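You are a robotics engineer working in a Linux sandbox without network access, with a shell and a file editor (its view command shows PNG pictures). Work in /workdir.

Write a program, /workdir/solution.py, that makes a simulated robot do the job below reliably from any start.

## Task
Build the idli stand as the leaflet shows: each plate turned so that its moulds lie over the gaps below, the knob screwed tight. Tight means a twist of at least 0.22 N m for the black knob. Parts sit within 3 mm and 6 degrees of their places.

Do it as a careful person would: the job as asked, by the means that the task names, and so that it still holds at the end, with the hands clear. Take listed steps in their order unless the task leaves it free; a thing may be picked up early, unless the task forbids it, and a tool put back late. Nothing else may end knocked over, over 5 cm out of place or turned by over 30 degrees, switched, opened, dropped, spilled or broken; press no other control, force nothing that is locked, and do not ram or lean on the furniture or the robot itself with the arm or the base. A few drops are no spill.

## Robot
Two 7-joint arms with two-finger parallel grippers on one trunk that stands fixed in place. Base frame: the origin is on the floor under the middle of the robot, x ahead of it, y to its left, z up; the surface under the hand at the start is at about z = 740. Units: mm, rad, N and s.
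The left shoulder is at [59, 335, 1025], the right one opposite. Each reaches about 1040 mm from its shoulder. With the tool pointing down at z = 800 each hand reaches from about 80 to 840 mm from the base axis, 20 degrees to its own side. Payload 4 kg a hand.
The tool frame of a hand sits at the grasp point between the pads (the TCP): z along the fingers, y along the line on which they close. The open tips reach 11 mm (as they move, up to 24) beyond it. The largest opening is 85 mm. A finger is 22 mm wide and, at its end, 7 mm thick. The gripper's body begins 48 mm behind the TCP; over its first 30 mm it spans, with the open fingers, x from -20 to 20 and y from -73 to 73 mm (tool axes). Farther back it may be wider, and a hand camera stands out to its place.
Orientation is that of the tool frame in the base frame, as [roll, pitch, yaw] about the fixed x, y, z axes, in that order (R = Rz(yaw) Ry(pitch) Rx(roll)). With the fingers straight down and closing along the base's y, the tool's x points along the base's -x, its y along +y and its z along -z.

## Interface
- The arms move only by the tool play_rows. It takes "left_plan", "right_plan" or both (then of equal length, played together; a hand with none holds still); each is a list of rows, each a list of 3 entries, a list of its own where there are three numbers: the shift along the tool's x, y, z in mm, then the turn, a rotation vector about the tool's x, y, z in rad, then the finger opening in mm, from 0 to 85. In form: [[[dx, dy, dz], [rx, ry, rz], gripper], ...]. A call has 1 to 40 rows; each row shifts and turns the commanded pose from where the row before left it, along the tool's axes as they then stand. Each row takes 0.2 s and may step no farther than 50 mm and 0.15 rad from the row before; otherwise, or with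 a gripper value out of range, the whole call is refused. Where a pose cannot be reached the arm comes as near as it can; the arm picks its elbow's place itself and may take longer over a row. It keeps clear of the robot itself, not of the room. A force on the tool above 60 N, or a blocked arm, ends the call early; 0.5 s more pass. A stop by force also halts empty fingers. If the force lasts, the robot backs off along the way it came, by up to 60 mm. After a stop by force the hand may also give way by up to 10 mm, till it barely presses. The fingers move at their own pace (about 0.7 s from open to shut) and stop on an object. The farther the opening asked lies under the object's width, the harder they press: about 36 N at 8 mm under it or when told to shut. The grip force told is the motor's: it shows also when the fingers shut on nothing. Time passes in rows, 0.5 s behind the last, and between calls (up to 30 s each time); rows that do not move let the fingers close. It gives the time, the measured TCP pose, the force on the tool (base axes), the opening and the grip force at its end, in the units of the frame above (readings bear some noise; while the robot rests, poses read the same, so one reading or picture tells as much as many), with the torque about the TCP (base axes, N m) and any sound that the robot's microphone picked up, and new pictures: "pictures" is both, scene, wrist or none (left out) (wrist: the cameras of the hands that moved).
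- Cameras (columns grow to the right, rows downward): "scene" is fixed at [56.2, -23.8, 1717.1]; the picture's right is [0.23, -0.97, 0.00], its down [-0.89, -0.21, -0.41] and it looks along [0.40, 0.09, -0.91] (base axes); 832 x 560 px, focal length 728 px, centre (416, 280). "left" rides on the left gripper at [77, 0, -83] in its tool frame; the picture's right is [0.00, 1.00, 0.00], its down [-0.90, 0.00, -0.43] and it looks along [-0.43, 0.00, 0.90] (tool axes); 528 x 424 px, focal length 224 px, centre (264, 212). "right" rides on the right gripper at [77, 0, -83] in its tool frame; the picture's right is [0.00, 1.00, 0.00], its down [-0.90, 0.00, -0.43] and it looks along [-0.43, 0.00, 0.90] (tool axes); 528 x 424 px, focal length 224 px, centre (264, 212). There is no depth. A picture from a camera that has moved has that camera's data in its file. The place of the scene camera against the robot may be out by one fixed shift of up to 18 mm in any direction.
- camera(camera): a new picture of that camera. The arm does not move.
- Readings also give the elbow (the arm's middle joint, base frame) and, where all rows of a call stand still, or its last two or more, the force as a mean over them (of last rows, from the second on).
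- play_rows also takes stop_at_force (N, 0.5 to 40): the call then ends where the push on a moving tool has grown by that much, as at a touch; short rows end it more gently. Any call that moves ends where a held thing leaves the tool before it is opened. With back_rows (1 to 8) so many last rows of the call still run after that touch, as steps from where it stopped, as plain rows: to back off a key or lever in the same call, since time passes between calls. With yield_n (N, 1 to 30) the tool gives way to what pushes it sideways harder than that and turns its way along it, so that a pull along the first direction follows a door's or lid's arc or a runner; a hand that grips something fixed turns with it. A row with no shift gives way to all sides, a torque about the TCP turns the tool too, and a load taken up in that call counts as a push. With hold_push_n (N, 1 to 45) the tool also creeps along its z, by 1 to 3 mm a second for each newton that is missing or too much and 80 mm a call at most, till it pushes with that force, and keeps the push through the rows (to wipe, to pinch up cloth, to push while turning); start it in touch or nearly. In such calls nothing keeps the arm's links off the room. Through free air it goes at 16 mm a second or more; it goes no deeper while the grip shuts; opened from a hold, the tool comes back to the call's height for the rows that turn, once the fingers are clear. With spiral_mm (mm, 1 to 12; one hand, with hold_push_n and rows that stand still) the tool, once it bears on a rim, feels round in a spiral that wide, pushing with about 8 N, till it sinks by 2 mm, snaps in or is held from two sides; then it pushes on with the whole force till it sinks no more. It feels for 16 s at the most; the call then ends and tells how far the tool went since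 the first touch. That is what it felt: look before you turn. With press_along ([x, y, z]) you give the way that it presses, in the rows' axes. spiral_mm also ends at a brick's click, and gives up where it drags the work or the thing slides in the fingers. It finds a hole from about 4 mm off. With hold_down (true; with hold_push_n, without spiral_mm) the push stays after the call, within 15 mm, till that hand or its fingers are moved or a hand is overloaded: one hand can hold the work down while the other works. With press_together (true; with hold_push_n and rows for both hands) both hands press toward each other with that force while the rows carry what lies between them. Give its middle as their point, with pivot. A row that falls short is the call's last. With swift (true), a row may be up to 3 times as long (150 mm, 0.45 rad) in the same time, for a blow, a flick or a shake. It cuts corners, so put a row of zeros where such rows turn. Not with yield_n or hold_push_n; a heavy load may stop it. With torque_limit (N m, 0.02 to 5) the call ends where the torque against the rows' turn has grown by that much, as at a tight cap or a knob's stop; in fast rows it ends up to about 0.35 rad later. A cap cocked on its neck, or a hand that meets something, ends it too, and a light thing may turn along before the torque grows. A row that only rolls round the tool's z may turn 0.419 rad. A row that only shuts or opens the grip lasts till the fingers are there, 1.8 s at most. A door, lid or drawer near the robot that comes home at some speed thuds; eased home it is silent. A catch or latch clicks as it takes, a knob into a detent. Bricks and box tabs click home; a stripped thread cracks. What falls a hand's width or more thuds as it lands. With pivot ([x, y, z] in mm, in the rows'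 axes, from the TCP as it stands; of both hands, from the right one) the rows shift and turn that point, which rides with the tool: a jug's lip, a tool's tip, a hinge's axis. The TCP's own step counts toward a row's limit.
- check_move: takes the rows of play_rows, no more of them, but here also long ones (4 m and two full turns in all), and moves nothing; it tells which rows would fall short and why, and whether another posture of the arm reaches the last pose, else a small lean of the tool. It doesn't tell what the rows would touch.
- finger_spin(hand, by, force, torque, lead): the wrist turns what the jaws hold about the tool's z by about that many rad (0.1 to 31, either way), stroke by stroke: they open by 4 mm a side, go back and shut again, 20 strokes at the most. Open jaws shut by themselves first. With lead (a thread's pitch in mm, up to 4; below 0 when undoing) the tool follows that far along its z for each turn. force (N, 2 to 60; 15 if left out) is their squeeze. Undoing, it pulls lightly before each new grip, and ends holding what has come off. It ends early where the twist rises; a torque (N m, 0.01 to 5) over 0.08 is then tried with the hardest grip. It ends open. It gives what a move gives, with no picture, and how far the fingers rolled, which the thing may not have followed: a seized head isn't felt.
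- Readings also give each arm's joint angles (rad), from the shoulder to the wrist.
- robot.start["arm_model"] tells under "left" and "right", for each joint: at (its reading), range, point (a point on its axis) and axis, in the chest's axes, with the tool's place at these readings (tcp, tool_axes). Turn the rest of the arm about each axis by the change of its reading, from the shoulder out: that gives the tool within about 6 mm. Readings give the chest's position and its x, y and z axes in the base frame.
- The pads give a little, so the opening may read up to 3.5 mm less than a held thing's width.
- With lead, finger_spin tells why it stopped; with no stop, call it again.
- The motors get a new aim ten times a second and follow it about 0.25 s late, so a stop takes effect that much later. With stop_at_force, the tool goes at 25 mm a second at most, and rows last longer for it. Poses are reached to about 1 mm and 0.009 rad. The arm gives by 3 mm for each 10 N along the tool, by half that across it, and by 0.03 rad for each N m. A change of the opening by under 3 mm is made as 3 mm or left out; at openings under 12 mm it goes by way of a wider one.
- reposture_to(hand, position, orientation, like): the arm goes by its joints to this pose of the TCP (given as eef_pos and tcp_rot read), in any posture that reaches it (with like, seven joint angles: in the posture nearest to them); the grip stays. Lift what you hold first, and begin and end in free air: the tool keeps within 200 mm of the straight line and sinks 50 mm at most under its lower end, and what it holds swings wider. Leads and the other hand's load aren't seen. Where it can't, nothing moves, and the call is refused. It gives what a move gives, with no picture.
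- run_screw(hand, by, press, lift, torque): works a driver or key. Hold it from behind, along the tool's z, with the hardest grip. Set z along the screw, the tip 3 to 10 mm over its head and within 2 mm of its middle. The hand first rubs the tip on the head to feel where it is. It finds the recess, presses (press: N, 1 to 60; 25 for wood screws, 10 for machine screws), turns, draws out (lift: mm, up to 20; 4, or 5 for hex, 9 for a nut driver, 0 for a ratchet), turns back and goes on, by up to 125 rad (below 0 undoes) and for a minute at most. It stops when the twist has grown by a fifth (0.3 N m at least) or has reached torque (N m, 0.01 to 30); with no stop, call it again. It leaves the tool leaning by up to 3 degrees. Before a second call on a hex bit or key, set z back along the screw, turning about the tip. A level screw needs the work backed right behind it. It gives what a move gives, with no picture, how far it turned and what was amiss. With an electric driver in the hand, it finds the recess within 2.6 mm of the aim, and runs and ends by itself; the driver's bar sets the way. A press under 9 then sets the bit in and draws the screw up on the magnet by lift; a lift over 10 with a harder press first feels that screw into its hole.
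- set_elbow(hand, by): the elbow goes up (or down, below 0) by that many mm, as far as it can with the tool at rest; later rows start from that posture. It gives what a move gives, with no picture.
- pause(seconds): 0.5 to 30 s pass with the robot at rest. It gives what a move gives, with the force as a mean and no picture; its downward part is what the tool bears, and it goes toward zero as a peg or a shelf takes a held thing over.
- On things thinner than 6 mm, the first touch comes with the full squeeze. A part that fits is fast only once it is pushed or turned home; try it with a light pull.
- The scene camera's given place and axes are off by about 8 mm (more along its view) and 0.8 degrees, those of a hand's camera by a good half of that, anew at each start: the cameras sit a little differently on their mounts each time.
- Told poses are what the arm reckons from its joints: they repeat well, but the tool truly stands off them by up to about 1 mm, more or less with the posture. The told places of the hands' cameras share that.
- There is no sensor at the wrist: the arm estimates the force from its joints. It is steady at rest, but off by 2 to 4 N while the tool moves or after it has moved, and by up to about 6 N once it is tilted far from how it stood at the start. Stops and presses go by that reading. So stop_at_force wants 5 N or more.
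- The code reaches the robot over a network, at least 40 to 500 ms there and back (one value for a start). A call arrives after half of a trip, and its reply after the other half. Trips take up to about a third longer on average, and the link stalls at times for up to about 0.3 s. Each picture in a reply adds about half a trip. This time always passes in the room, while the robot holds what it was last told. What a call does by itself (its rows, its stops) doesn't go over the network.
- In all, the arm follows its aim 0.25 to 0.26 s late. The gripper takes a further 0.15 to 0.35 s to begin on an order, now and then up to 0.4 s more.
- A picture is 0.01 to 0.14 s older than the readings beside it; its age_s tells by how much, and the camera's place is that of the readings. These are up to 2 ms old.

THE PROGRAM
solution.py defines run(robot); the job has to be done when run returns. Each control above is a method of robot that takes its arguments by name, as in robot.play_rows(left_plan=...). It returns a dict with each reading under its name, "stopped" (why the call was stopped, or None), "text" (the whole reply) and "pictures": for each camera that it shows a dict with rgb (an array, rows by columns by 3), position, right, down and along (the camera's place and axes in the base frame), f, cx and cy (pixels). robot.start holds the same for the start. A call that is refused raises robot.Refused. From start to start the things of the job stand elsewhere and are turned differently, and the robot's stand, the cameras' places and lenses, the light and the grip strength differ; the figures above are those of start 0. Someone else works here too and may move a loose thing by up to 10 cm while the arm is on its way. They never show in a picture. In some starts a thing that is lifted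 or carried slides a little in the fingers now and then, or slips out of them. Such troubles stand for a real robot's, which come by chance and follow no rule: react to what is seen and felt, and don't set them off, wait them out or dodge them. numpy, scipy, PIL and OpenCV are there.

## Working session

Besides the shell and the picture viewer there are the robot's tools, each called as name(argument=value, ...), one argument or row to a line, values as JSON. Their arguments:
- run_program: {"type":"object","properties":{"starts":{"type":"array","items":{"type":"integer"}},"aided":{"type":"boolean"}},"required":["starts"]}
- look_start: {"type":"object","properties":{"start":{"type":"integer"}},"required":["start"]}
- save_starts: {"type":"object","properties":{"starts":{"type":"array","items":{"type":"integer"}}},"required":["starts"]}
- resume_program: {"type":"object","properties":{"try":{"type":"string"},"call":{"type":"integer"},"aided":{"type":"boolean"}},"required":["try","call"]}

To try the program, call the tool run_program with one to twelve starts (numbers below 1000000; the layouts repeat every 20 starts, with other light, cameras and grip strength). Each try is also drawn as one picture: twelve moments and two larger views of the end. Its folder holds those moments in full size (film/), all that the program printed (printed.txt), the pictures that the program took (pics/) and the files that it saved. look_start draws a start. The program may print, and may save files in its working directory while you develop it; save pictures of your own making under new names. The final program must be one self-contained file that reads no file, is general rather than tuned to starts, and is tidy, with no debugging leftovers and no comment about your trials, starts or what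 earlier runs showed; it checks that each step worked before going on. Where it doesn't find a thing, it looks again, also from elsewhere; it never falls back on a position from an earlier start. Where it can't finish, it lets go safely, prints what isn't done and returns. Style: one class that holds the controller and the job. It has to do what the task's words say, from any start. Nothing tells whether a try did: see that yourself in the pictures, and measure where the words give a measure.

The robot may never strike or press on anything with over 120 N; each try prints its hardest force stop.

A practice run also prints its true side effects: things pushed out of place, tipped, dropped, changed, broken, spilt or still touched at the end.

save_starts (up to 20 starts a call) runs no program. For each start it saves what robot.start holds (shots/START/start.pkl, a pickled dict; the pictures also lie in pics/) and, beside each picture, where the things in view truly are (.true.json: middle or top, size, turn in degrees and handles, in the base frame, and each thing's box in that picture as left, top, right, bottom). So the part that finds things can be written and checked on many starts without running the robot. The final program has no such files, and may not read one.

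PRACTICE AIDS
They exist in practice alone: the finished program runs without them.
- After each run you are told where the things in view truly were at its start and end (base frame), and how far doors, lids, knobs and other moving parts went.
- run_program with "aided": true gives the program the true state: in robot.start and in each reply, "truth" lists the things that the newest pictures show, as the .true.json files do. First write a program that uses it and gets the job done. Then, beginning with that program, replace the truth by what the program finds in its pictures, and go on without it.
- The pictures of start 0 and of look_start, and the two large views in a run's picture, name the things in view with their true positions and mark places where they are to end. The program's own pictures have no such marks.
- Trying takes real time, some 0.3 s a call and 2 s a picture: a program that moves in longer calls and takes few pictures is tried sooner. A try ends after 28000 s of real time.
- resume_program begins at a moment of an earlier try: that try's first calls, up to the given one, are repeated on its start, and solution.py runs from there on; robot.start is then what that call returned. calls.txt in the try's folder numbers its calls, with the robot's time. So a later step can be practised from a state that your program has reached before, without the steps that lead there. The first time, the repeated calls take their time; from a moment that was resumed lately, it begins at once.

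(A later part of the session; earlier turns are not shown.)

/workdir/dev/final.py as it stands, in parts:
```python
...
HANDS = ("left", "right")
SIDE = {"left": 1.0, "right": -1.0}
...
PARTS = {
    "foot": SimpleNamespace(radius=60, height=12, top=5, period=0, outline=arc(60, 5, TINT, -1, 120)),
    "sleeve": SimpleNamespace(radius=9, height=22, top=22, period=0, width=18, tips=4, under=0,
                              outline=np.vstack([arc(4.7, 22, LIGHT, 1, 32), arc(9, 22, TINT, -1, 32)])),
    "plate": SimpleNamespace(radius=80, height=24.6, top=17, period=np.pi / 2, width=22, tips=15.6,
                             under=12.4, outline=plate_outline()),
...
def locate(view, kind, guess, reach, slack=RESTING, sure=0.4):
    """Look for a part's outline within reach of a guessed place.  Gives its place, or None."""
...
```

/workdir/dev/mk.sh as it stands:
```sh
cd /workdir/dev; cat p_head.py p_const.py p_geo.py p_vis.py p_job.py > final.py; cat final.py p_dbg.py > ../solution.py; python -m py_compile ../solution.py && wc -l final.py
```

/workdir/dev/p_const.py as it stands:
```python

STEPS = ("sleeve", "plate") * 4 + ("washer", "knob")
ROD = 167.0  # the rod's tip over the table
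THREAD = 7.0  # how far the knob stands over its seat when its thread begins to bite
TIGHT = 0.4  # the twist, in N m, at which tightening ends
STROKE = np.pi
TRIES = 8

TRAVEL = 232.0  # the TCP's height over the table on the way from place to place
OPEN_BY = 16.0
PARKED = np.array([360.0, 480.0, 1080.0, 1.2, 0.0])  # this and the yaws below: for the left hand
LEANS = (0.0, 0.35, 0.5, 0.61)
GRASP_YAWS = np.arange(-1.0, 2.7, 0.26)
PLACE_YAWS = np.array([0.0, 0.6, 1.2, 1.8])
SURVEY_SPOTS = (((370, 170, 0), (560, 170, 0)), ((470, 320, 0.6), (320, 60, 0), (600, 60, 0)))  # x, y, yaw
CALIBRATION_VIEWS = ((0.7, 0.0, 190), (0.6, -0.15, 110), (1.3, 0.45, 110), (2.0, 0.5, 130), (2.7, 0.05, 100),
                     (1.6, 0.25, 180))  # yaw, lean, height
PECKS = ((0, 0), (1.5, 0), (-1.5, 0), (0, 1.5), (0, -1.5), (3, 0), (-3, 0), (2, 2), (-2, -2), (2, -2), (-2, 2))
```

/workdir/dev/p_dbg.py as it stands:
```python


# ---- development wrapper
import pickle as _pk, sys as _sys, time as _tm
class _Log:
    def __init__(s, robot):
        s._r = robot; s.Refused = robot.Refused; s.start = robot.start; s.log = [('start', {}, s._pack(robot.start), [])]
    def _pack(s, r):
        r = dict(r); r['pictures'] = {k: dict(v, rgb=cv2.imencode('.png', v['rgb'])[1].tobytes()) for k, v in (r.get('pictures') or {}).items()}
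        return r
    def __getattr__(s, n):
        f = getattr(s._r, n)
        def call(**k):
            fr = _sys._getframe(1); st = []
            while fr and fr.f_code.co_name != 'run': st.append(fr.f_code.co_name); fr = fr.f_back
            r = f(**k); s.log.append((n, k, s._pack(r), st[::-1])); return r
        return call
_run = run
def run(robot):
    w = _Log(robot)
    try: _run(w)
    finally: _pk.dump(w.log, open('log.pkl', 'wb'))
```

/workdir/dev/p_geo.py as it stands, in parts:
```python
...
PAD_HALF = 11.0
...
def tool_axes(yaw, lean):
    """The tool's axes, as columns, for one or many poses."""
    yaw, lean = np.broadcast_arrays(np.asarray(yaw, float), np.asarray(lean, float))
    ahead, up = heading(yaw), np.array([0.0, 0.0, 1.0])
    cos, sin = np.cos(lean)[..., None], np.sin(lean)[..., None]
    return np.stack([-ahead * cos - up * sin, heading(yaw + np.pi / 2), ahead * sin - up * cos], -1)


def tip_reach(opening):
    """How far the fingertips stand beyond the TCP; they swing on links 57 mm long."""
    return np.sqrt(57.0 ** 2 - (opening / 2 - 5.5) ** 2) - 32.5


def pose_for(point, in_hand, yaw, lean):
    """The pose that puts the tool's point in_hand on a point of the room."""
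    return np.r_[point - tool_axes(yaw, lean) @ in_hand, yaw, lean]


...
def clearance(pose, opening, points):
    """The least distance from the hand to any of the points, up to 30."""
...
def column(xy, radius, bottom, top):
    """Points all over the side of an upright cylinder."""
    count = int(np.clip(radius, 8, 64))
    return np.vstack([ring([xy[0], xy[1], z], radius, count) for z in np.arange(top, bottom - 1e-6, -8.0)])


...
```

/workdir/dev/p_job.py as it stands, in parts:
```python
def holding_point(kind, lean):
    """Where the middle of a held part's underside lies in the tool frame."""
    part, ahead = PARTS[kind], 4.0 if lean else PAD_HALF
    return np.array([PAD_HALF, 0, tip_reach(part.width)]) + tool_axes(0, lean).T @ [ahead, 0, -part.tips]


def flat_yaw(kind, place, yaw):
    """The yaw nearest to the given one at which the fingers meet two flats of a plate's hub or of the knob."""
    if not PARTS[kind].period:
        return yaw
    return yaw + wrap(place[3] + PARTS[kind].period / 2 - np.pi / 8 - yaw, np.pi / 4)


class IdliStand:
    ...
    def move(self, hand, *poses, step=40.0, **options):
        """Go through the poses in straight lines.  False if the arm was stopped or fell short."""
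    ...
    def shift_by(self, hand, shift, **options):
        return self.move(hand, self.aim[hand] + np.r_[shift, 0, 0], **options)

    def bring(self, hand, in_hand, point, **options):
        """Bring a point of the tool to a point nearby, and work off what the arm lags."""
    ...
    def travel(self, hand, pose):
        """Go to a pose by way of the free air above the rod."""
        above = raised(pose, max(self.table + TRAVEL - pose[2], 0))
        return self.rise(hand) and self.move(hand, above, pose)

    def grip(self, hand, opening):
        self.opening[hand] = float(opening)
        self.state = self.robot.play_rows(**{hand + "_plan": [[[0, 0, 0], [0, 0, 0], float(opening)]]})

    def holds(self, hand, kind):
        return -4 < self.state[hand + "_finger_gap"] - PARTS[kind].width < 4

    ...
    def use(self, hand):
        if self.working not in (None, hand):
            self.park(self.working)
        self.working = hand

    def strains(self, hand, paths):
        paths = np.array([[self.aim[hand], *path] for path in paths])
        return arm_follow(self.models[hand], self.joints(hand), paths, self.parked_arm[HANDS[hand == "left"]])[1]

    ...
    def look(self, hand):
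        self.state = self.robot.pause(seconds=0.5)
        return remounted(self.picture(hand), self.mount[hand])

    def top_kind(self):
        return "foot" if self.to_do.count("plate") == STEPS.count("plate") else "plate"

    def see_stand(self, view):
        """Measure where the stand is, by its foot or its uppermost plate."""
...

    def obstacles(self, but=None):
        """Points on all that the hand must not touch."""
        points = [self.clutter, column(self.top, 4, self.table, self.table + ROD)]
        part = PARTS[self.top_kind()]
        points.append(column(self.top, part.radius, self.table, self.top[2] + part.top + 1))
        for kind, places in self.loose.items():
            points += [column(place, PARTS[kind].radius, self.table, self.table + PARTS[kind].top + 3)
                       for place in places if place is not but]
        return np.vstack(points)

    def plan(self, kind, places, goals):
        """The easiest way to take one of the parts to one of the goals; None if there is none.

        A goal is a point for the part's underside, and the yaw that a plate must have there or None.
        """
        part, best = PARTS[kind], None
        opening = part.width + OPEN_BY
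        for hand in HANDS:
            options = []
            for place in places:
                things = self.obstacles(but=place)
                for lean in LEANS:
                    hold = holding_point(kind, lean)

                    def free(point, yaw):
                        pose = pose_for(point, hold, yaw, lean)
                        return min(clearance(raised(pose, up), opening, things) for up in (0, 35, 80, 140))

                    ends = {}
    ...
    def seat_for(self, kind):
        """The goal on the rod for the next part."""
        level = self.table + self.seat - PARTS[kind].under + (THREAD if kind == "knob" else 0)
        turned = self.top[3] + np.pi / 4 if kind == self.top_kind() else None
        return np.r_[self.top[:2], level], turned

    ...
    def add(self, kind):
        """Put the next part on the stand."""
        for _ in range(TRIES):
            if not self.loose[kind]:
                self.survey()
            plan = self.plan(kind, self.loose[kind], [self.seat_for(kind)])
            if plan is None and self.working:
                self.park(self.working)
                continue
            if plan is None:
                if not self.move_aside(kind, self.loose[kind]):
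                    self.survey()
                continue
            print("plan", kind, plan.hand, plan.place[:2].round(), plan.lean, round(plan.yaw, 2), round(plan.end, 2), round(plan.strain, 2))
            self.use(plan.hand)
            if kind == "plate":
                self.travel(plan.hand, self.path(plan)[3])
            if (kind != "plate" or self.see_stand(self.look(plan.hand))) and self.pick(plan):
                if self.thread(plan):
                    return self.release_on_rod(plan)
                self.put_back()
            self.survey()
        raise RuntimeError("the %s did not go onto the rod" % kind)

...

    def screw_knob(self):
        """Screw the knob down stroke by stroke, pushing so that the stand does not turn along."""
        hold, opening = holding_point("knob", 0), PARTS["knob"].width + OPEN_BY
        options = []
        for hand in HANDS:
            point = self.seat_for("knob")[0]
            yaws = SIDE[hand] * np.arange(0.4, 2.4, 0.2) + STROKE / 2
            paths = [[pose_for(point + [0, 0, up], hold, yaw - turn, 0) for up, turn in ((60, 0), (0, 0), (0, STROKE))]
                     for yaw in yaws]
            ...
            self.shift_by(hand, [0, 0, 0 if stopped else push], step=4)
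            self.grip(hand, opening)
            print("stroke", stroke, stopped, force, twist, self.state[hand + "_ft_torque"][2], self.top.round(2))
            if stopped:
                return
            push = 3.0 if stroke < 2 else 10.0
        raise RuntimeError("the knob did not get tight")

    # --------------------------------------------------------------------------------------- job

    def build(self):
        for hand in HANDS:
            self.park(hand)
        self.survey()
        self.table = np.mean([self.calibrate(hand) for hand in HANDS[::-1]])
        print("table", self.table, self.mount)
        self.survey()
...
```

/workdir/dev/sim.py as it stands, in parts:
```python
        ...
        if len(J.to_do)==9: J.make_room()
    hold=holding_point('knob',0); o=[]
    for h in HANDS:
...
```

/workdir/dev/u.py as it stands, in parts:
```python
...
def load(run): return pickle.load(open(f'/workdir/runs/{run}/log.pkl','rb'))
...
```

```bash
cd /workdir/dev && python - <<'E'
s=open('p_job.py').read()
s=s.replace('''    part, ahead = PARTS[kind], 4.0 if lean else PAD_HALF
    return np.array([PAD_HALF, 0, tip_reach(part.width)]) + tool_axes(0, lean).T @ [ahead, 0, -part.tips]
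''','''    part, side = PARTS[kind], np.sign(lean)
    lowest_corner = np.array([PAD_HALF * side, 0, tip_reach(part.width)])
    return lowest_corner + tool_axes(0, lean).T @ [4.0 * side, 0, -part.tips]
''')
s=s.replace('''    def obstacles(self, but=None):
        """Points on all that the hand must not touch."""
        points = [self.clutter, column(self.top, 4, self.table, self.table + ROD)]
        part = PARTS[self.top_kind()]
        points.append(column(self.top, part.radius, self.table, self.top[2] + part.top + 1))
''','''    def obstacles(self, but=None, finished=False):
        """Points on all that the hand must not touch, with the stand as it is or as it will be when finished."""
        part = PARTS["plate" if finished else self.top_kind()]
        height = self.table + STACK if finished else self.top[2] + part.top + 1
        points = [self.clutter, column(self.top, 4, self.table, self.table + ROD),
                  column(self.top, part.radius, self.table, height)]
''')
s=s.replace("def plan(self, kind, places, goals):","def plan(self, kind, places, goals, finished=False):")
s=s.replace("things = self.obstacles(but=place)","things = self.obstacles(place, finished)")
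s=s.replace('''        for _ in range(TRIES):
            crowded = [(kind, place) for kind, places in self.loose.items() for place in places if kind != "plate"
                       and np.linalg.norm((place - self.top)[:2]) < PARTS["plate"].radius + PARTS[kind].radius + 25]
''','''        over_rod = [(np.r_[self.top[:2], self.table + ROD], None)]
        for _ in range(TRIES):
            crowded = [(kind, place) for kind, places in self.loose.items() for place in places
                       if kind != "plate" and np.linalg.norm((place - self.top)[:2]) < 170
                       and self.plan(kind, [place], over_rod, finished=True) is None]
''')
a=s.index('    def screw_knob(self):'); b=s.index('    # --------------------------------------------------------------------------------------- job')
s=s[:a]+'''    def plan_strokes(self):
        """The hand, its lean, its first yaw and the stroke with which the knob is best turned."""
        point, options = self.seat_for("knob")[0], []
        for hand in HANDS:
            for lean, stroke in STROKES:
                hold, yaws = holding_point("knob", lean), SIDE[hand] * np.arange(0.4, 4.0, 0.2) + stroke / 2
                paths = [[pose_for(point + [0, 0, up], hold, yaw - share * stroke, lean)
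                          for up, share in ((45, 0), (0, 0), (0, 0.5), (0, 1))] for yaw in yaws]
                costs = self.strains(hand, paths) + 0.1 * (hand != self.working) + abs(lean)
                options += [(cost, hand, lean, yaw, stroke) for cost, yaw in zip(costs, yaws)]
        print("screw", min(options))
        return min(options)[1:]

    def screw_knob(self):
        """Screw the knob down stroke by stroke, pushing so that the stand does not turn along."""
        hand, lean, yaw, stroke = self.plan_strokes()
        hold, opening = holding_point("knob", lean), PARTS["knob"].width + OPEN_BY
        self.use(hand)
        self.opening[hand] = opening
        point = self.seat_for("knob")[0]
        self.travel(hand, pose_for(point + [0, 0, 45], hold, yaw, lean))
        seen = locate(self.look(hand), "knob", np.r_[point, 0, 0, 0], 5, sure=0.25)
        print("knob", seen)
        yaw = yaw if seen is None else flat_yaw("knob", seen, yaw)
        for turns in np.arange(0, 10, stroke / (2 * np.pi)):
            level = self.table + self.seat + max(THREAD - turns, 0)
            self.move(hand, pose_for(np.r_[self.top[:2], level], hold, yaw, lean))
            self.see_stand(self.look(hand))
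            self.bring(hand, hold, np.r_[self.top[:2], level])
            self.grip(hand, 0)
            if not self.holds(hand, "knob"):
                raise RuntimeError("the knob is not on the rod")
            push = 3.0 if turns < 1 else 10.0
            self.shift_by(hand, [0, 0, -push], step=3)
            axis = self.aim[hand][:3] + self.aim_axes[hand] @ hold
            arc_of_poses = [pose_for(axis, hold, yaw - turn, lean) for turn in np.linspace(0, stroke, 27)[1:]]
            stopped = not self.move(hand, *arc_of_poses, torque_limit=TIGHT)
            force, twist = self.state[hand + "_ft_force"][2], self.state[hand + "_ft_torque"][2]
            self.shift_by(hand, [0, 0, 0 if stopped else push], step=4)
            self.grip(hand, opening)
            print("stroke", turns, stopped, force, twist, self.state[hand + "_ft_torque"][2], self.top.round(2))
            if stopped:
                return
        raise RuntimeError("the knob did not get tight")

'''+s[b:]
open('p_job.py','w').write(s)
s=open('p_const.py').read()
s=s.replace("STROKE = np.pi\n","STROKES = ((0.0, np.pi), (-0.3, np.pi / 2), (-0.5, np.pi / 2))  # the hand's lean and turn at the knob\n")
s=s.replace("THREAD = 7.0","STACK = 143.0  # the uppermost plate's rim over the table\nTHREAD = 7.0")
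open('p_const.py','w').write(s)
s=open('sim.py').read()
a=s.index("    hold=holding_point('knob',0); o=[]"); 
s=s[:a]+"    J.plan_strokes()\n    print(s,J.top[:2],np.round(cal,1),' '.join(out),round(time.time()-t0))\n"
open('sim.py','w').write(s)
E
sh mk.sh; timeout 570 python sim.py | sed 's/np.float64//g'
```

```text
933 final.py
screw ((0.00013190467870593863), 'right', 0.0, (-2.0292036732051044), 3.141592653589793)
0 [509. -12.] [0.  0.3 0.  0.3] sL0.6/0.1 pL0.6/0.1 sL0.6/0.0 pL0.5/0.0 sL0.5/0.0 pL0.0/0.1 sL0.0/0.0 pR0.0/0.1 wR0.3/0.1 kR0.0/0.0 7
screw ((9.996908827092244e-05), 'left', 0.0, (2.7707963267948967), 3.141592653589793)
1 [416.  -2.] [0.  0.3 0.  0.3] sR0.6/0.3 pR0.6/0.0 sR0.6/0.1 pR0.5/0.0 sR0.5/0.1 pL0.0/0.0 sL0.0/0.0 pL0.0/0.3 wL0.0/0.1 kL0.0/0.1 7
screw ((0.00016210605498963242), 'left', 0.0, (3.770796326794897), 3.141592653589793)
2 [508. -45.] [0.  0.3 0.  0.3] sR0.6/0.0 [aside k 0.0] pL0.6/0.0 sL0.6/0.0 pL0.5/0.1 sL0.5/0.0 pR0.0/0.0 sL0.0/0.1 pL0.3/0.0 wL0.0/0.0 kL0.0/0.0 9
screw ((0.023978175214457186), 'right', 0.0, (0.5707963267948963), 3.141592653589793)
3 [475.  96.] [0.  0.3 0.  0.3] sL0.6/0.0 pL0.6/0.0 sR0.6/0.2 pR0.5/0.0 sR0.5/0.0 pR0.0/0.2 sR0.0/0.0 pL0.3/0.0 wR0.3/0.1 kR0.0/0.0 7
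screw ((0.00010027637288402551), 'left', 0.0, (2.970796326794897), 3.141592653589793)
4 [441.  17.] [0.  0.3 0.  0.3] sR0.6/0.1 pR0.6/0.0 sR0.6/0.1 pR0.5/0.0 sR0.5/0.4 pR0.0/0.1 sR0.0/0.1 pL0.0/0.0 wL0.0/0.3 kL0.3/0.0 7
screw ((0.10015989393440997), 'left', 0.0, (4.5707963267948974), 3.141592653589793)
5 [557.  25.] [0.  0.3 0.  0.3] sL0.6/0.0 pL0.6/0.0 sL0.6/0.0 pL0.5/0.2 sL0.5/0.0 pR0.0/0.1 sR0.0/0.1 pR0.0/0.1 wR0.0/0.1 kR0.0/0.1 6
screw ((0.00010769969244770101), 'left', 0.0, (4.770796326794898), 3.141592653589793)
6 [537. 108.] [0.  0.3 0.  0.3] sL0.6/0.0 pL0.6/0.0 sL0.6/0.0 pL0.5/0.0 sL0.5/0.0 pL0.3/0.1 sL0.0/0.1 pL0.3/0.1 wL0.0/0.0 kL0.0/0.2 6
screw ((0.00011821327344883901), 'right', 0.0, (-2.0292036732051044), 3.141592653589793)
7 [455.  15.] [0.  0.3 0.  0.3] sL0.6/0.2 pL0.6/0.1 sL0.6/0.0 pL0.5/0.2 sL0.5/0.0 pL0.0/0.2 sR0.0/0.5 pR0.3/0.0 wR0.0/0.1 kR0.0/0.0 7
screw ((0.307341766156377), 'right', 0.0, (-2.2292036732051046), 3.141592653589793)
8 [583.  14.] [0.  0.3 0.1 0.3] sR0.6/0.2 [aside w 0.1] pR0.6/0.1 sR0.6/0.1 pL0.5/0.1 sL0.5/0.0 pL0.0/0.1 sL0.0/0.1 pL0.0/0.1 wL0.0/0.1 kL0.3/0.0 7
screw ((0.00013772024253563633), 'right', 0.0, (-1.8292036732051042), 3.141592653589793)
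9 [473.  28.] [0.  0.3 0.  0.3] sL0.6/0.0 pL0.6/0.0 sL0.6/0.0 pL0.5/0.0 sL0.5/0.1 pR0.0/0.0 sR0.0/0.0 pR0.3/0.1 wR0.3/0.0 kR0.0/0.0 6
screw ((0.0001824259681369432), 'right', 0.0, (-1.8292036732051042), 3.141592653589793)
10 [455. 100.] [0.  0.3 0.  0.3] sL0.6/0.1 [aside s 0.0] [aside k 0.0] pL0.6/0.0 sL0.6/0.3 pL0.5/0.2 sL0.5/0.0 pR0.0/0.0 sR0.0/0.0 pR0.3/0.2 wR0.0/0.0 kR0.0/0.1 11
screw ((0.5957666050698416), 'left', -0.3, (3.385398163397449), 1.5707963267948966)
11 [660.  -6.] [0.1 0.3 0.  0.3] sR0.6/0.0 pR0.6/0.2 sR0.6/0.0 pR0.5/0.1 sR0.5/0.1 pR0.3/0.1 sR0.3/0.0 pR0.3/0.0 wR0.3/0.0 kR0.3/0.0 6
screw ((0.00017400613563290631), 'right', 0.0, (-2.0292036732051044), 3.141592653589793)
12 [ 393. -117.] [0.2 0.3 0.  0.3] sL0.6/0.1 pL0.6/0.0 sL0.6/0.0 pR0.5/0.0 sL0.5/0.5 pR0.0/0.0 sL0.0/0.4 pR0.3/0.1 wR0.3/0.0 kR0.6/0.2 7
screw ((9.997330128581829e-05), 'left', 0.0, (4.5707963267948974), 3.141592653589793)
13 [441.  25.] [0.  0.3 0.  0.3] sL0.6/0.0 pL0.6/0.2 sL0.6/0.0 pL0.5/0.1 sL0.5/0.0 pL0.0/0.0 sL0.0/0.0 pR0.0/0.2 wR0.0/0.1 kL0.3/0.0 6
screw ((0.00010093166806280844), 'left', 0.0, (3.370796326794897), 3.141592653589793)
14 [503. 100.] [0.  0.3 0.  0.3] sL0.6/0.0 pR0.6/0.2 sR0.6/0.1 pR0.5/0.0 sR0.5/0.1 pR0.0/0.1 sL0.0/0.0 pL0.3/0.0 wL0.0/0.0 kL0.0/0.4 6
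screw ((0.0001530176786567569), 'right', 0.0, (-2.2292036732051046), 3.141592653589793)
15 [548. -26.] [0.1 0.3 0.  0.3] sL0.6/0.0 pL0.6/0.0 sL0.6/0.0 pL0.5/0.0 sL0.5/0.0 pR0.0/0.0 sR0.0/0.0 pR0.0/0.2 wR0.0/0.0 kR0.0/0.4 5
screw ((0.041652456011290195), 'right', 0.0, (0.1707963267948962), 3.141592653589793)
16 [507.  69.] [0.1 0.3 0.  0.3] sL0.6/0.1 pL0.6/0.0 sL0.6/0.0 pL0.5/0.2 sL0.5/0.1 pL0.0/0.0 sR0.0/0.0 pR0.0/0.0 wR0.0/0.0 kR0.0/0.0 6
screw ((0.11737957002522374), 'right', 0.0, (0.1707963267948962), 3.141592653589793)
17 [613. -67.] [0.  0.3 0.  0.3] sR0.6/0.0 [aside k 0.0] pR0.6/0.0 sR0.6/0.0 pR0.5/0.2 sR0.5/0.1 pR0.3/0.1 sR0.0/0.1 pR0.5/0.0 wR0.0/0.1 kR0.0/0.1 8
screw ((0.15561525407330895), 'right', 0.0, (-2.2292036732051046), 3.141592653589793)
18 [621. -70.] [0.  0.3 0.  0.3] sL0.6/0.2 [aside s 0.2] pL0.6/0.2 sL0.6/0.1 pL0.5/0.0 sL0.5/0.0 pR0.0/0.1 sR0.0/0.2 pL0.3/0.1 wL0.3/0.1 kR0.0/0.1 7
screw ((0.00013157888125789728), 'right', 0.0, (-1.2292036732051042), 3.141592653589793)
19 [455.   0.] [0.  0.3 0.  0.3] sL0.6/0.1 pL0.6/0.0 sL0.6/0.0 pL0.5/0.1 park [aside s 0.1] sR0.5/0.1 pL0.0/0.0 sL0.0/0.0 pL0.3/0.2 wL0.0/0.0 kR0.5/0.2 8
```

```bash
cd /workdir/dev && python - <<'E'
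s=open('p_job.py').read()
s=s.replace("for up in (0, 35, 80, 140))","for up in (0, 35, 80, 140, 200))")
s=s.replace('''                costs = self.strains(hand, paths) + 0.1 * (hand != self.working) + abs(lean)
''','''                rooms = np.array([min(clearance(pose, 50, self.clutter) for pose in path) for path in paths])
                costs = (self.strains(hand, paths) + 5 / (rooms + 1) + abs(lean) + 0.03 * np.abs(yaws - stroke / 2)
                         + 0.1 * (hand != self.working))
''')
s=s.replace("for up, share in ((45, 0), (0, 0), (0, 0.5), (0, 1))]","for up, share in ((45, 0), (0, 0), (0, 0.33), (0, 0.67), (0, 1))]")
open('p_job.py','w').write(s)
E
sh mk.sh; python sim.py 0 11 18| sed 's/np.float64//g'
```

```text
935 final.py
screw ((0.19744523403202627), 'right', 0.0, (0.3707963267948964), 3.141592653589793)
0 [509. -12.] [0.  0.3 0.  0.3] sL0.6/0.1 pL0.6/0.1 sL0.6/0.0 pL0.5/0.0 sL0.5/0.0 pL0.0/0.1 sL0.0/0.0 pR0.0/0.1 wR0.3/0.1 kR0.0/0.0 7
screw ((0.8350569276504868), 'left', -0.3, (3.385398163397449), 1.5707963267948966)
11 [660.  -6.] [0.1 0.3 0.  0.3] sR0.6/0.0 pR0.6/0.2 sR0.6/0.0 pR0.5/0.1 sR0.5/0.1 pR0.3/0.1 sR0.3/0.0 pR0.3/0.0 wR0.3/0.0 kR0.3/0.0 7
screw ((0.3622182421091954), 'right', 0.0, (0.1707963267948962), 3.141592653589793)
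18 [621. -70.] [0.  0.3 0.  0.3] sL0.6/0.2 [aside s 0.2] pL0.6/0.2 sL0.6/0.1 pL0.5/0.0 sL0.5/0.0 pR0.0/0.1 sR0.0/0.2 pL0.3/0.1 wL0.3/0.1 kR0.0/0.1 8
```

run_program(
  starts=[0],
  aided=true,
)

```text
start 0: the program ran to its end; ended at 1006 s after 677 calls; force stops 0; side effects: none; picture: runs/010_start0/film.png
truly, at the start (base frame, mm): idli stand foot middle [509.0, -12.0, 823.0], turned -93.0 degrees; spacer sleeve middle [341.0, -10.0, 751.0], turned 113.0 degrees; idli plate middle [333.0, 221.0, 752.0], turned 105.0 degrees; spacer sleeve middle [354.0, 79.0, 751.0], turned 94.0 degrees; idli plate middle [316.0, -232.0, 752.0], turned -91.0 degrees; spacer sleeve middle [410.0, 94.0, 751.0], turned -153.0 degrees; idli plate middle [550.0, 231.0, 752.0], turned 74.0 degrees; spacer sleeve middle [243.0, 7.0, 751.0], turned -111.0 degrees; idli plate middle [532.0, -213.0, 752.0], turned 132.0 degrees; red washer middle [386.0, 7.0, 742.0], turned -23.0 degrees; black knob middle [362.0, -89.0, 755.0], turned 169.0 degrees; chilli chutney middle [480.0, -431.0, 757.0], turned -65.0 degrees; samosa middle [400.0, -430.0, 757.0], turned 21.0 degrees; leaflet middle [787.0, 8.0, 873.0], turned -96.0 degrees; steel tray middle [395.0, -470.0, 745.0], turned 90.0 degrees; samosa middle [315.0, -431.0, 757.0], turned 7.0 degrees
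truly, at the end (base frame, mm): idli stand foot middle [508.0, -14.0, 823.0], turned -91.0 degrees; idli plate middle [509.0, -13.0, 842.0], turned 125.0 degrees; idli plate middle [508.0, -14.0, 876.0], turned -100.0 degrees; idli plate middle [509.0, -14.0, 774.0], turned 36.0 degrees; idli plate middle [509.0, -13.0, 808.0], turned 171.0 degrees; red washer middle [508.0, -13.0, 891.0], turned -16.0 degrees; black knob middle [508.0, -14.0, 909.0], turned 140.0 degrees; samosa middle [391.0, -510.0, 757.0], turned -166.0 degrees; fennel cup middle [290.0, 490.0, 761.0], turned 170.0 degrees; samosa middle [305.0, -510.0, 757.0], turned -180.0 degrees; samosa middle [400.0, -430.0, 757.0], turned 21.0 degrees; samosa middle [315.0, -431.0, 757.0], turned 7.0 degrees; steel tray middle [395.0, -470.0, 745.0], turned 90.0 degrees; mint chutney middle [480.0, -509.0, 757.0], turned -90.0 degrees; turmeric cup middle [298.0, 582.0, 761.0], turned 130.0 degrees; chilli chutney middle [480.0, -431.0, 757.0], turned -65.0 degrees
 [333. 221.] 0.0 -1.7 -1.38 0.12
hold plate [-0.11  0.03 -0.03 -0.   -0.    0.01]
thread plate 0 0 True -0.4
turned 0.3435029950405872
plan sleeve right [243.   8.] 0.0 -0.04 -0.0 0.01
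hold sleeve [ 0.24  0.18  0.   -0.    0.    0.  ]
thread sleeve 0 0 True 0.2
plan plate left [ 315. -231.] 0.0 2.72 2.55 0.13
hold plate [ 0.34 -0.55  0.   -0.   -0.    0.  ]
thread plate 0 0 True -0.6
turned -0.26195888966757047
plan washer right [385.   8.] 0.35 -0.3 -0.0 0.04
plan washer right [391.  14.] 0.35 -0.3 -0.0 0.02
plan washer right [396.  21.] 0.35 -0.3 -0.0 0.0
plan washer right [397.  30.] 0.35 -0.3 -0.0 0.0
plan washer right [404.  42.] 0.35 -0.56 -0.6 0.04
hold washer [-0.39  0.41  0.   -0.34  0.    0.  ]
thread washer 0 0 True 1.4
plan knob right [361. -87.] 0.0 0.03 -0.0 0.0
hold knob [-0.56  0.32  0.    0.17  0.    0.  ]
thread knob 0 0 True -1.1
screw (np.float64(0.19145444815761686), 'right', 0.0, np.float64(0.5707963267948963), 3.141592653589793)
knob [ 5.07510071e+02 -1.16566623e+01  9.01560473e+02 -7.00733650e-02
  0.00000000e+00  0.00000000e+00]
stroke 0.0 False 2.8 0.14 0.03 [ 5.0861e+02 -1.1040e+01  8.6496e+02 -2.0000e-01  0.0000e+00  0.0000e+00]
stroke 0.5 False 5.1 0.03 -0.02 [ 5.0847e+02 -1.1320e+01  8.6496e+02 -2.0000e-01  0.0000e+00  0.0000e+00]
stroke 1.0 False 14.0 0.09 0.0 [ 5.0868e+02 -1.1270e+01  8.6496e+02 -2.1000e-01  0.0000e+00  0.0000e+00]
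stroke 1.5 False 11.1 -0.01 -0.05 [ 5.0857e+02 -1.1560e+01  8.6496e+02 -2.1000e-01  0.0000e+00  0.0000e+00]
stroke 2.0 False 9.5 0.05 0.05 [ 5.0765e+02 -1.2400e+01  8.6496e+02 -2.0000e-01  0.0000e+00  0.0000e+00]
stroke 2.5 False 15.5 -0.03 -0.03 [ 5.0704e+02 -1.3360e+01  8.6496e+02 -2.0000e-01  0.0000e+00  0.0000e+00]
stroke 3.0 False 13.6 -0.03 -0.03 [ 5.0713e+02 -1.3190e+01  8.6496e+02 -2.0000e-01  0.0000e+00  0.0000e+00]
stroke 3.5 False 12.6 0.04 -0.03 [ 5.0762e+02 -1.3490e+01  8.6496e+02 -2.0000e-01  0.0000e+00  0.0000e+00]
stroke 4.0 False 13.7 -0.03 0.09 [ 5.0770e+02 -1.3190e+01  8.6496e+02 -2.1000e-01  0.0000e+00  0.0000e+00]
stroke 4.5 False 12.5 -0.01 0.05 [ 5.0748e+02 -1.3510e+01  8.6496e+02 -2.0000e-01  0.0000e+00  0.0000e+00]
stroke 5.0 False 15.0 0.05 0.0 [ 5.0787e+02 -1.3260e+01  8.6496e+02 -2.0000e-01  0.0000e+00  0.0000e+00]
stroke 5.5 False 14.9 0.14 0.03 [ 5.0806e+02 -1.3000e+01  8.6496e+02 -2.0000e-01  0.0000e+00  0.0000e+00]
stroke 6.0 True -0.7 0.04 -0.04 [ 5.0811e+02 -1.3260e+01  8.6496e+02 -2.3000e-01  0.0000e+00  0.0000e+00]
The idli stand is built and its knob is tight.
```

View /workdir/runs/010_start0/film.png

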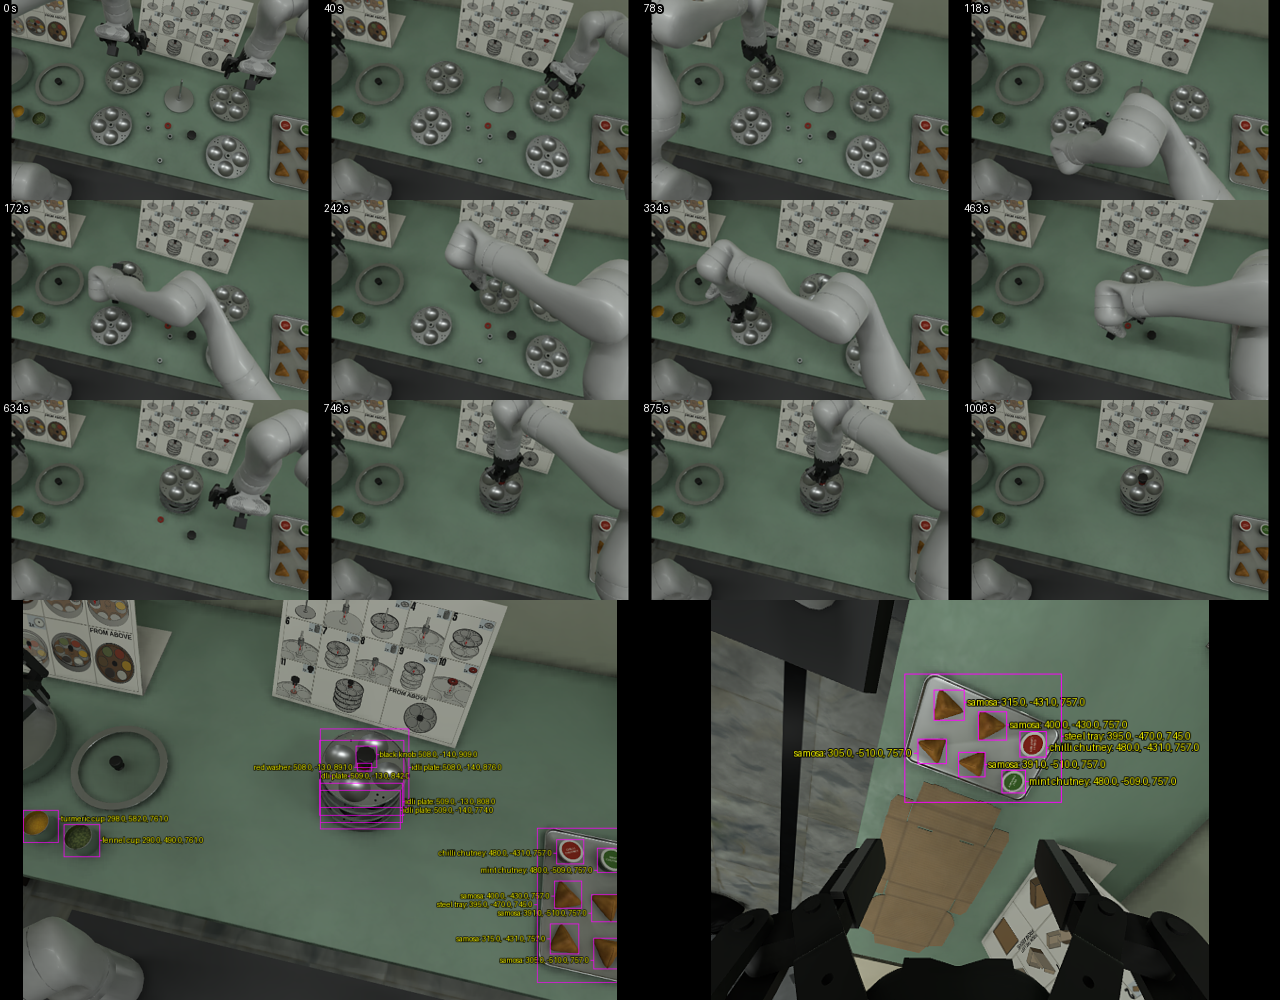

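```bash
cd /workdir/runs/010_start0; head -32 printed.txt; ls; tail -12 calls.txt
```

```text
table 740.7604730586604 {'left': array([-2.79780472e+00,  6.88906115e-01, -8.55615384e-01, -4.39361049e-03,
       -2.67142848e-03,  1.82537504e-03]), 'right': array([ 2.30690506e+00,  4.99966171e-01,  1.49481893e-01,  1.32619652e-03,
       -1.43363169e-02,  3.91918300e-03])}
plan sleeve right [353.  79.] 0.61 -0.3 -0.6 0.07
hold sleeve [-0.43  0.8   0.    0.6   0.    0.  ]
thread sleeve 0 0 True -0.3
plan plate right [550. 232.] 0.61 0.11 -0.6 0.13
hold plate [ 0.4   0.11  0.17 -0.    0.    0.  ]
thread plate 0 0 True -0.6
turned None
plan sleeve right [410.  95.] 0.61 -0.82 -0.6 0.1
hold sleeve [-1.06  0.68  0.    0.53  0.    0.  ]
thread sleeve 0 0 True -0.9
plan plate right [ 532. -213.] 0.5 -1.24 -0.6 0.0
hold plate [-0.57 -0.   -0.33  0.   -0.    0.  ]
thread plate 0 0 True -0.7
turned 0.1712737467321651
plan sleeve right [340.  -8.] 0.5 -0.3 -0.6 0.16
hold sleeve [ 0.41  0.03  0.   -0.41  0.    0.  ]
thread sleeve 0 0 True -0.8
plan plate right [333. 221.] 0.0 -1.7 -1.38 0.12
hold plate [-0.11  0.03 -0.03 -0.   -0.    0.01]
thread plate 0 0 True -0.4
turned 0.3435029950405872
plan sleeve right [243.   8.] 0.0 -0.04 -0.0 0.01
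hold sleeve [ 0.24  0.18  0.   -0.    0.    0.  ]
thread sleeve 0 0 True 0.2
plan plate left [ 315. -231.] 0.0 2.72 2.55 0.13
hold plate [ 0.34 -0.55  0.   -0.   -0.    0.  ]
thread plate 0 0 True -0.6
turned -0.26195888966757047
plan washer right [385.   8.] 0.35 -0.3 -0.0 0.04
calls.txt
film
film.png
log.pkl
pics
printed.txt
solution.py
666 987.9 s camera
667 988.8 s play_rows
668 989.7 s play_rows
669 990.6 s play_rows
670 992.0 s play_rows
671 993.5 s play_rows
672 996.4 s play_rows
673 997.3 s play_rows
674 998.7 s play_rows
675 999.8 s play_rows
676 1003.2 s play_rows
677 1005.6 s reposture_to
```

```bash
cd /workdir/dev && cat > lg.py <<'E'
import sys; from u import *
np.set_printoptions(suppress=True,linewidth=220,precision=1)
def dump(run,a,b,names=None):
    L=load(run)
    for i in range(a,min(b,len(L))):
        n,k,r,fr=L[i]
        if n=='camera':
            T=r.get('truth') or []
            T=T if isinstance(T,list) else T.get('things',[])
            print(i,'cam','/'.join(fr[1:]),[(t['name'][:9],t['centre'],t.get('yaw'),t.get('tilt')) for t in T if names and any(x in t['name'] for x in names)]); continue
        h='left' if 'left_plan' in k or k.get('hand')=='left' else 'right' if 'right_plan' in k or k.get('hand')=='right' else last
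        last=h; o={x:v for x,v in k.items() if x in('stop_at_force','torque_limit')}
        print(i,round(r['clock']),n[:5],h[0],'/'.join(fr[-3:]),len(k.get(h+'_plan',[])),np.array(r[h+'_eef_pos']),np.array(r[h+'_ft_force']),'T%.2f'%r[h+'_ft_torque'][2],r[h+'_finger_gap'],r[h+'_grasp_force'],(r['stopped'] or '')[:50])
if __name__=='__main__': 
    last='right'; dump(sys.argv[1],int(sys.argv[2]),int(sys.argv[3]),sys.argv[4:])
E
sed -i 's/^def dump(run,a,b,names=None):/def dump(run,a,b,names=None):\n    last="right"/' lg.py
python - <<'E'
from u import *
L=load('010_start0')
print([i for i,l in enumerate(L) if l[3][-1:]==['grip']])
print([i for i,l in enumerate(L) if 'survey' in l[3] and l[0]=='camera'])
print(L[30][2]['truth'] if 'truth' in L[30][2] else L[30][2].keys())
E
```

```text
[90, 102, 120, 134, 152, 167, 187, 200, 220, 235, 253, 268, 282, 296, 317, 330, 349, 352, 381, 384, 415, 418, 452, 455, 486, 497, 515, 529, 541, 545, 553, 557, 565, 569, 574, 578, 585, 589, 597, 601, 607, 611, 615, 619, 624, 628, 636, 640, 648, 652, 659, 663, 670, 674]
[7, 10, 15, 18, 63, 66, 71, 74, 356, 359, 364, 367, 388, 391, 396, 399, 422, 425, 430, 433, 459, 462, 467, 470]
[{'name': 'idli stand foot', 'centre': [509.0, -12.0, 823.0], 'size': [124.0, 124.0, 167.0], 'yaw': -93.0, 'tilt': 0, 'foot_top_z': [740.0, 907.0]}, {'name': 'spacer sleeve', 'centre': [341.0, -10.0, 751.0], 'size': [18.0, 18.0, 22.0], 'yaw': 113.0, 'tilt': 0, 'foot_top_z': [740.0, 762.0]}, {'name': 'idli plate', 'centre': [333.0, 221.0, 752.0], 'size': [160.0, 160.0, 25.0], 'yaw': 105.0, 'tilt': 0, 'foot_top_z': [740.0, 765.0]}, {'name': 'spacer sleeve', 'centre': [354.0, 79.0, 751.0], 'size': [18.0, 18.0, 22.0], 'yaw': 94.0, 'tilt': 0, 'foot_top_z': [740.0, 762.0]}, {'name': 'idli plate', 'centre': [316.0, -232.0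, 752.0], 'size': [160.0, 160.0, 25.0], 'yaw': -91.0, 'tilt': 0, 'foot_top_z': [740.0, 765.0]}, {'name': 'spacer sleeve', 'centre': [410.0, 94.0, 751.0], 'size': [18.0, 18.0, 22.0], 'yaw': -153.0, 'tilt': 0, 'foot_top_z': [740.0, 762.0]}, {'name': 'idli plate', 'centre': [550.0, 231.0, 752.0], 'size': [160.0, 160.0, 25.0], 'yaw': 74.0, 'tilt': 0, 'foot_top_z': [740.0, 765.0]}, {'name': 'spacer sleeve', 'centre': [243.0, 7.0, 751.0], 'size': [18.0, 18.0, 22.0], 'yaw': -111.0, 'tilt': 0, 'foot_top_z': [740.0, 762.0]}, {'name': 'idli plate', 'centre': [532.0, -213.0, 752.0], 'size': [160.0, 160.0, 25.0], 'yaw': 132.0, 'tilt': 0, 'foot_top_z': [740.0, 765.0]}, {'name': 'red washer', 'centre': [386.0, 7.0, 742.0], 'size': [26.0, 26.0, 5.0], 'yaw': -23.0, 'tilt': 0, 'foot_top_z': [740.0, 745.0]}, {'name': 'black knob', 'centre': [362.0, -89.0, 755.0], 'size': [34.0, 34.0, 31.0], 'yaw': 169.0, 'tilt': 0, 'foot_top_z': [740.0, 771.0]}, {'name': 'chilli chutney', 'centre': [480.0, -431.0, 757.0], 'size': [46.0, 46.0, 26.0], 'yaw': -65.0, 'tilt': 0, 'foot_top_z': [744.0, 769.0]}, {'name': 'samosa', 'centre': [400.0, -430.0, 757.0], 'size': [51.0, 51.0, 27.0], 'yaw': 21.0, 'tilt': 0, 'foot_top_z': [744.0, 771.0]}, {'name': 'leaflet', 'centre': [787.0, 8.0, 873.0], 'size': [420.0, 193.0, 265.0], 'yaw': -96.0, 'tilt': 0, 'foot_top_z': [740.0, 1005.0]}, {'name': 'fennel cup', 'centre': [290.0, 490.0, 761.0], 'size': [52.0, 52.0, 42.0], 'yaw': 170.0, 'tilt': 0, 'foot_top_z': [740.0, 782.0]}, {'name': 'steel tray', 'centre': [395.0, -470.0, 745.0], 'size': [165.0, 270.0, 10.0], 'yaw': 90.0, 'tilt': 0, 'foot_top_z': [740.0, 750.0]}]
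```

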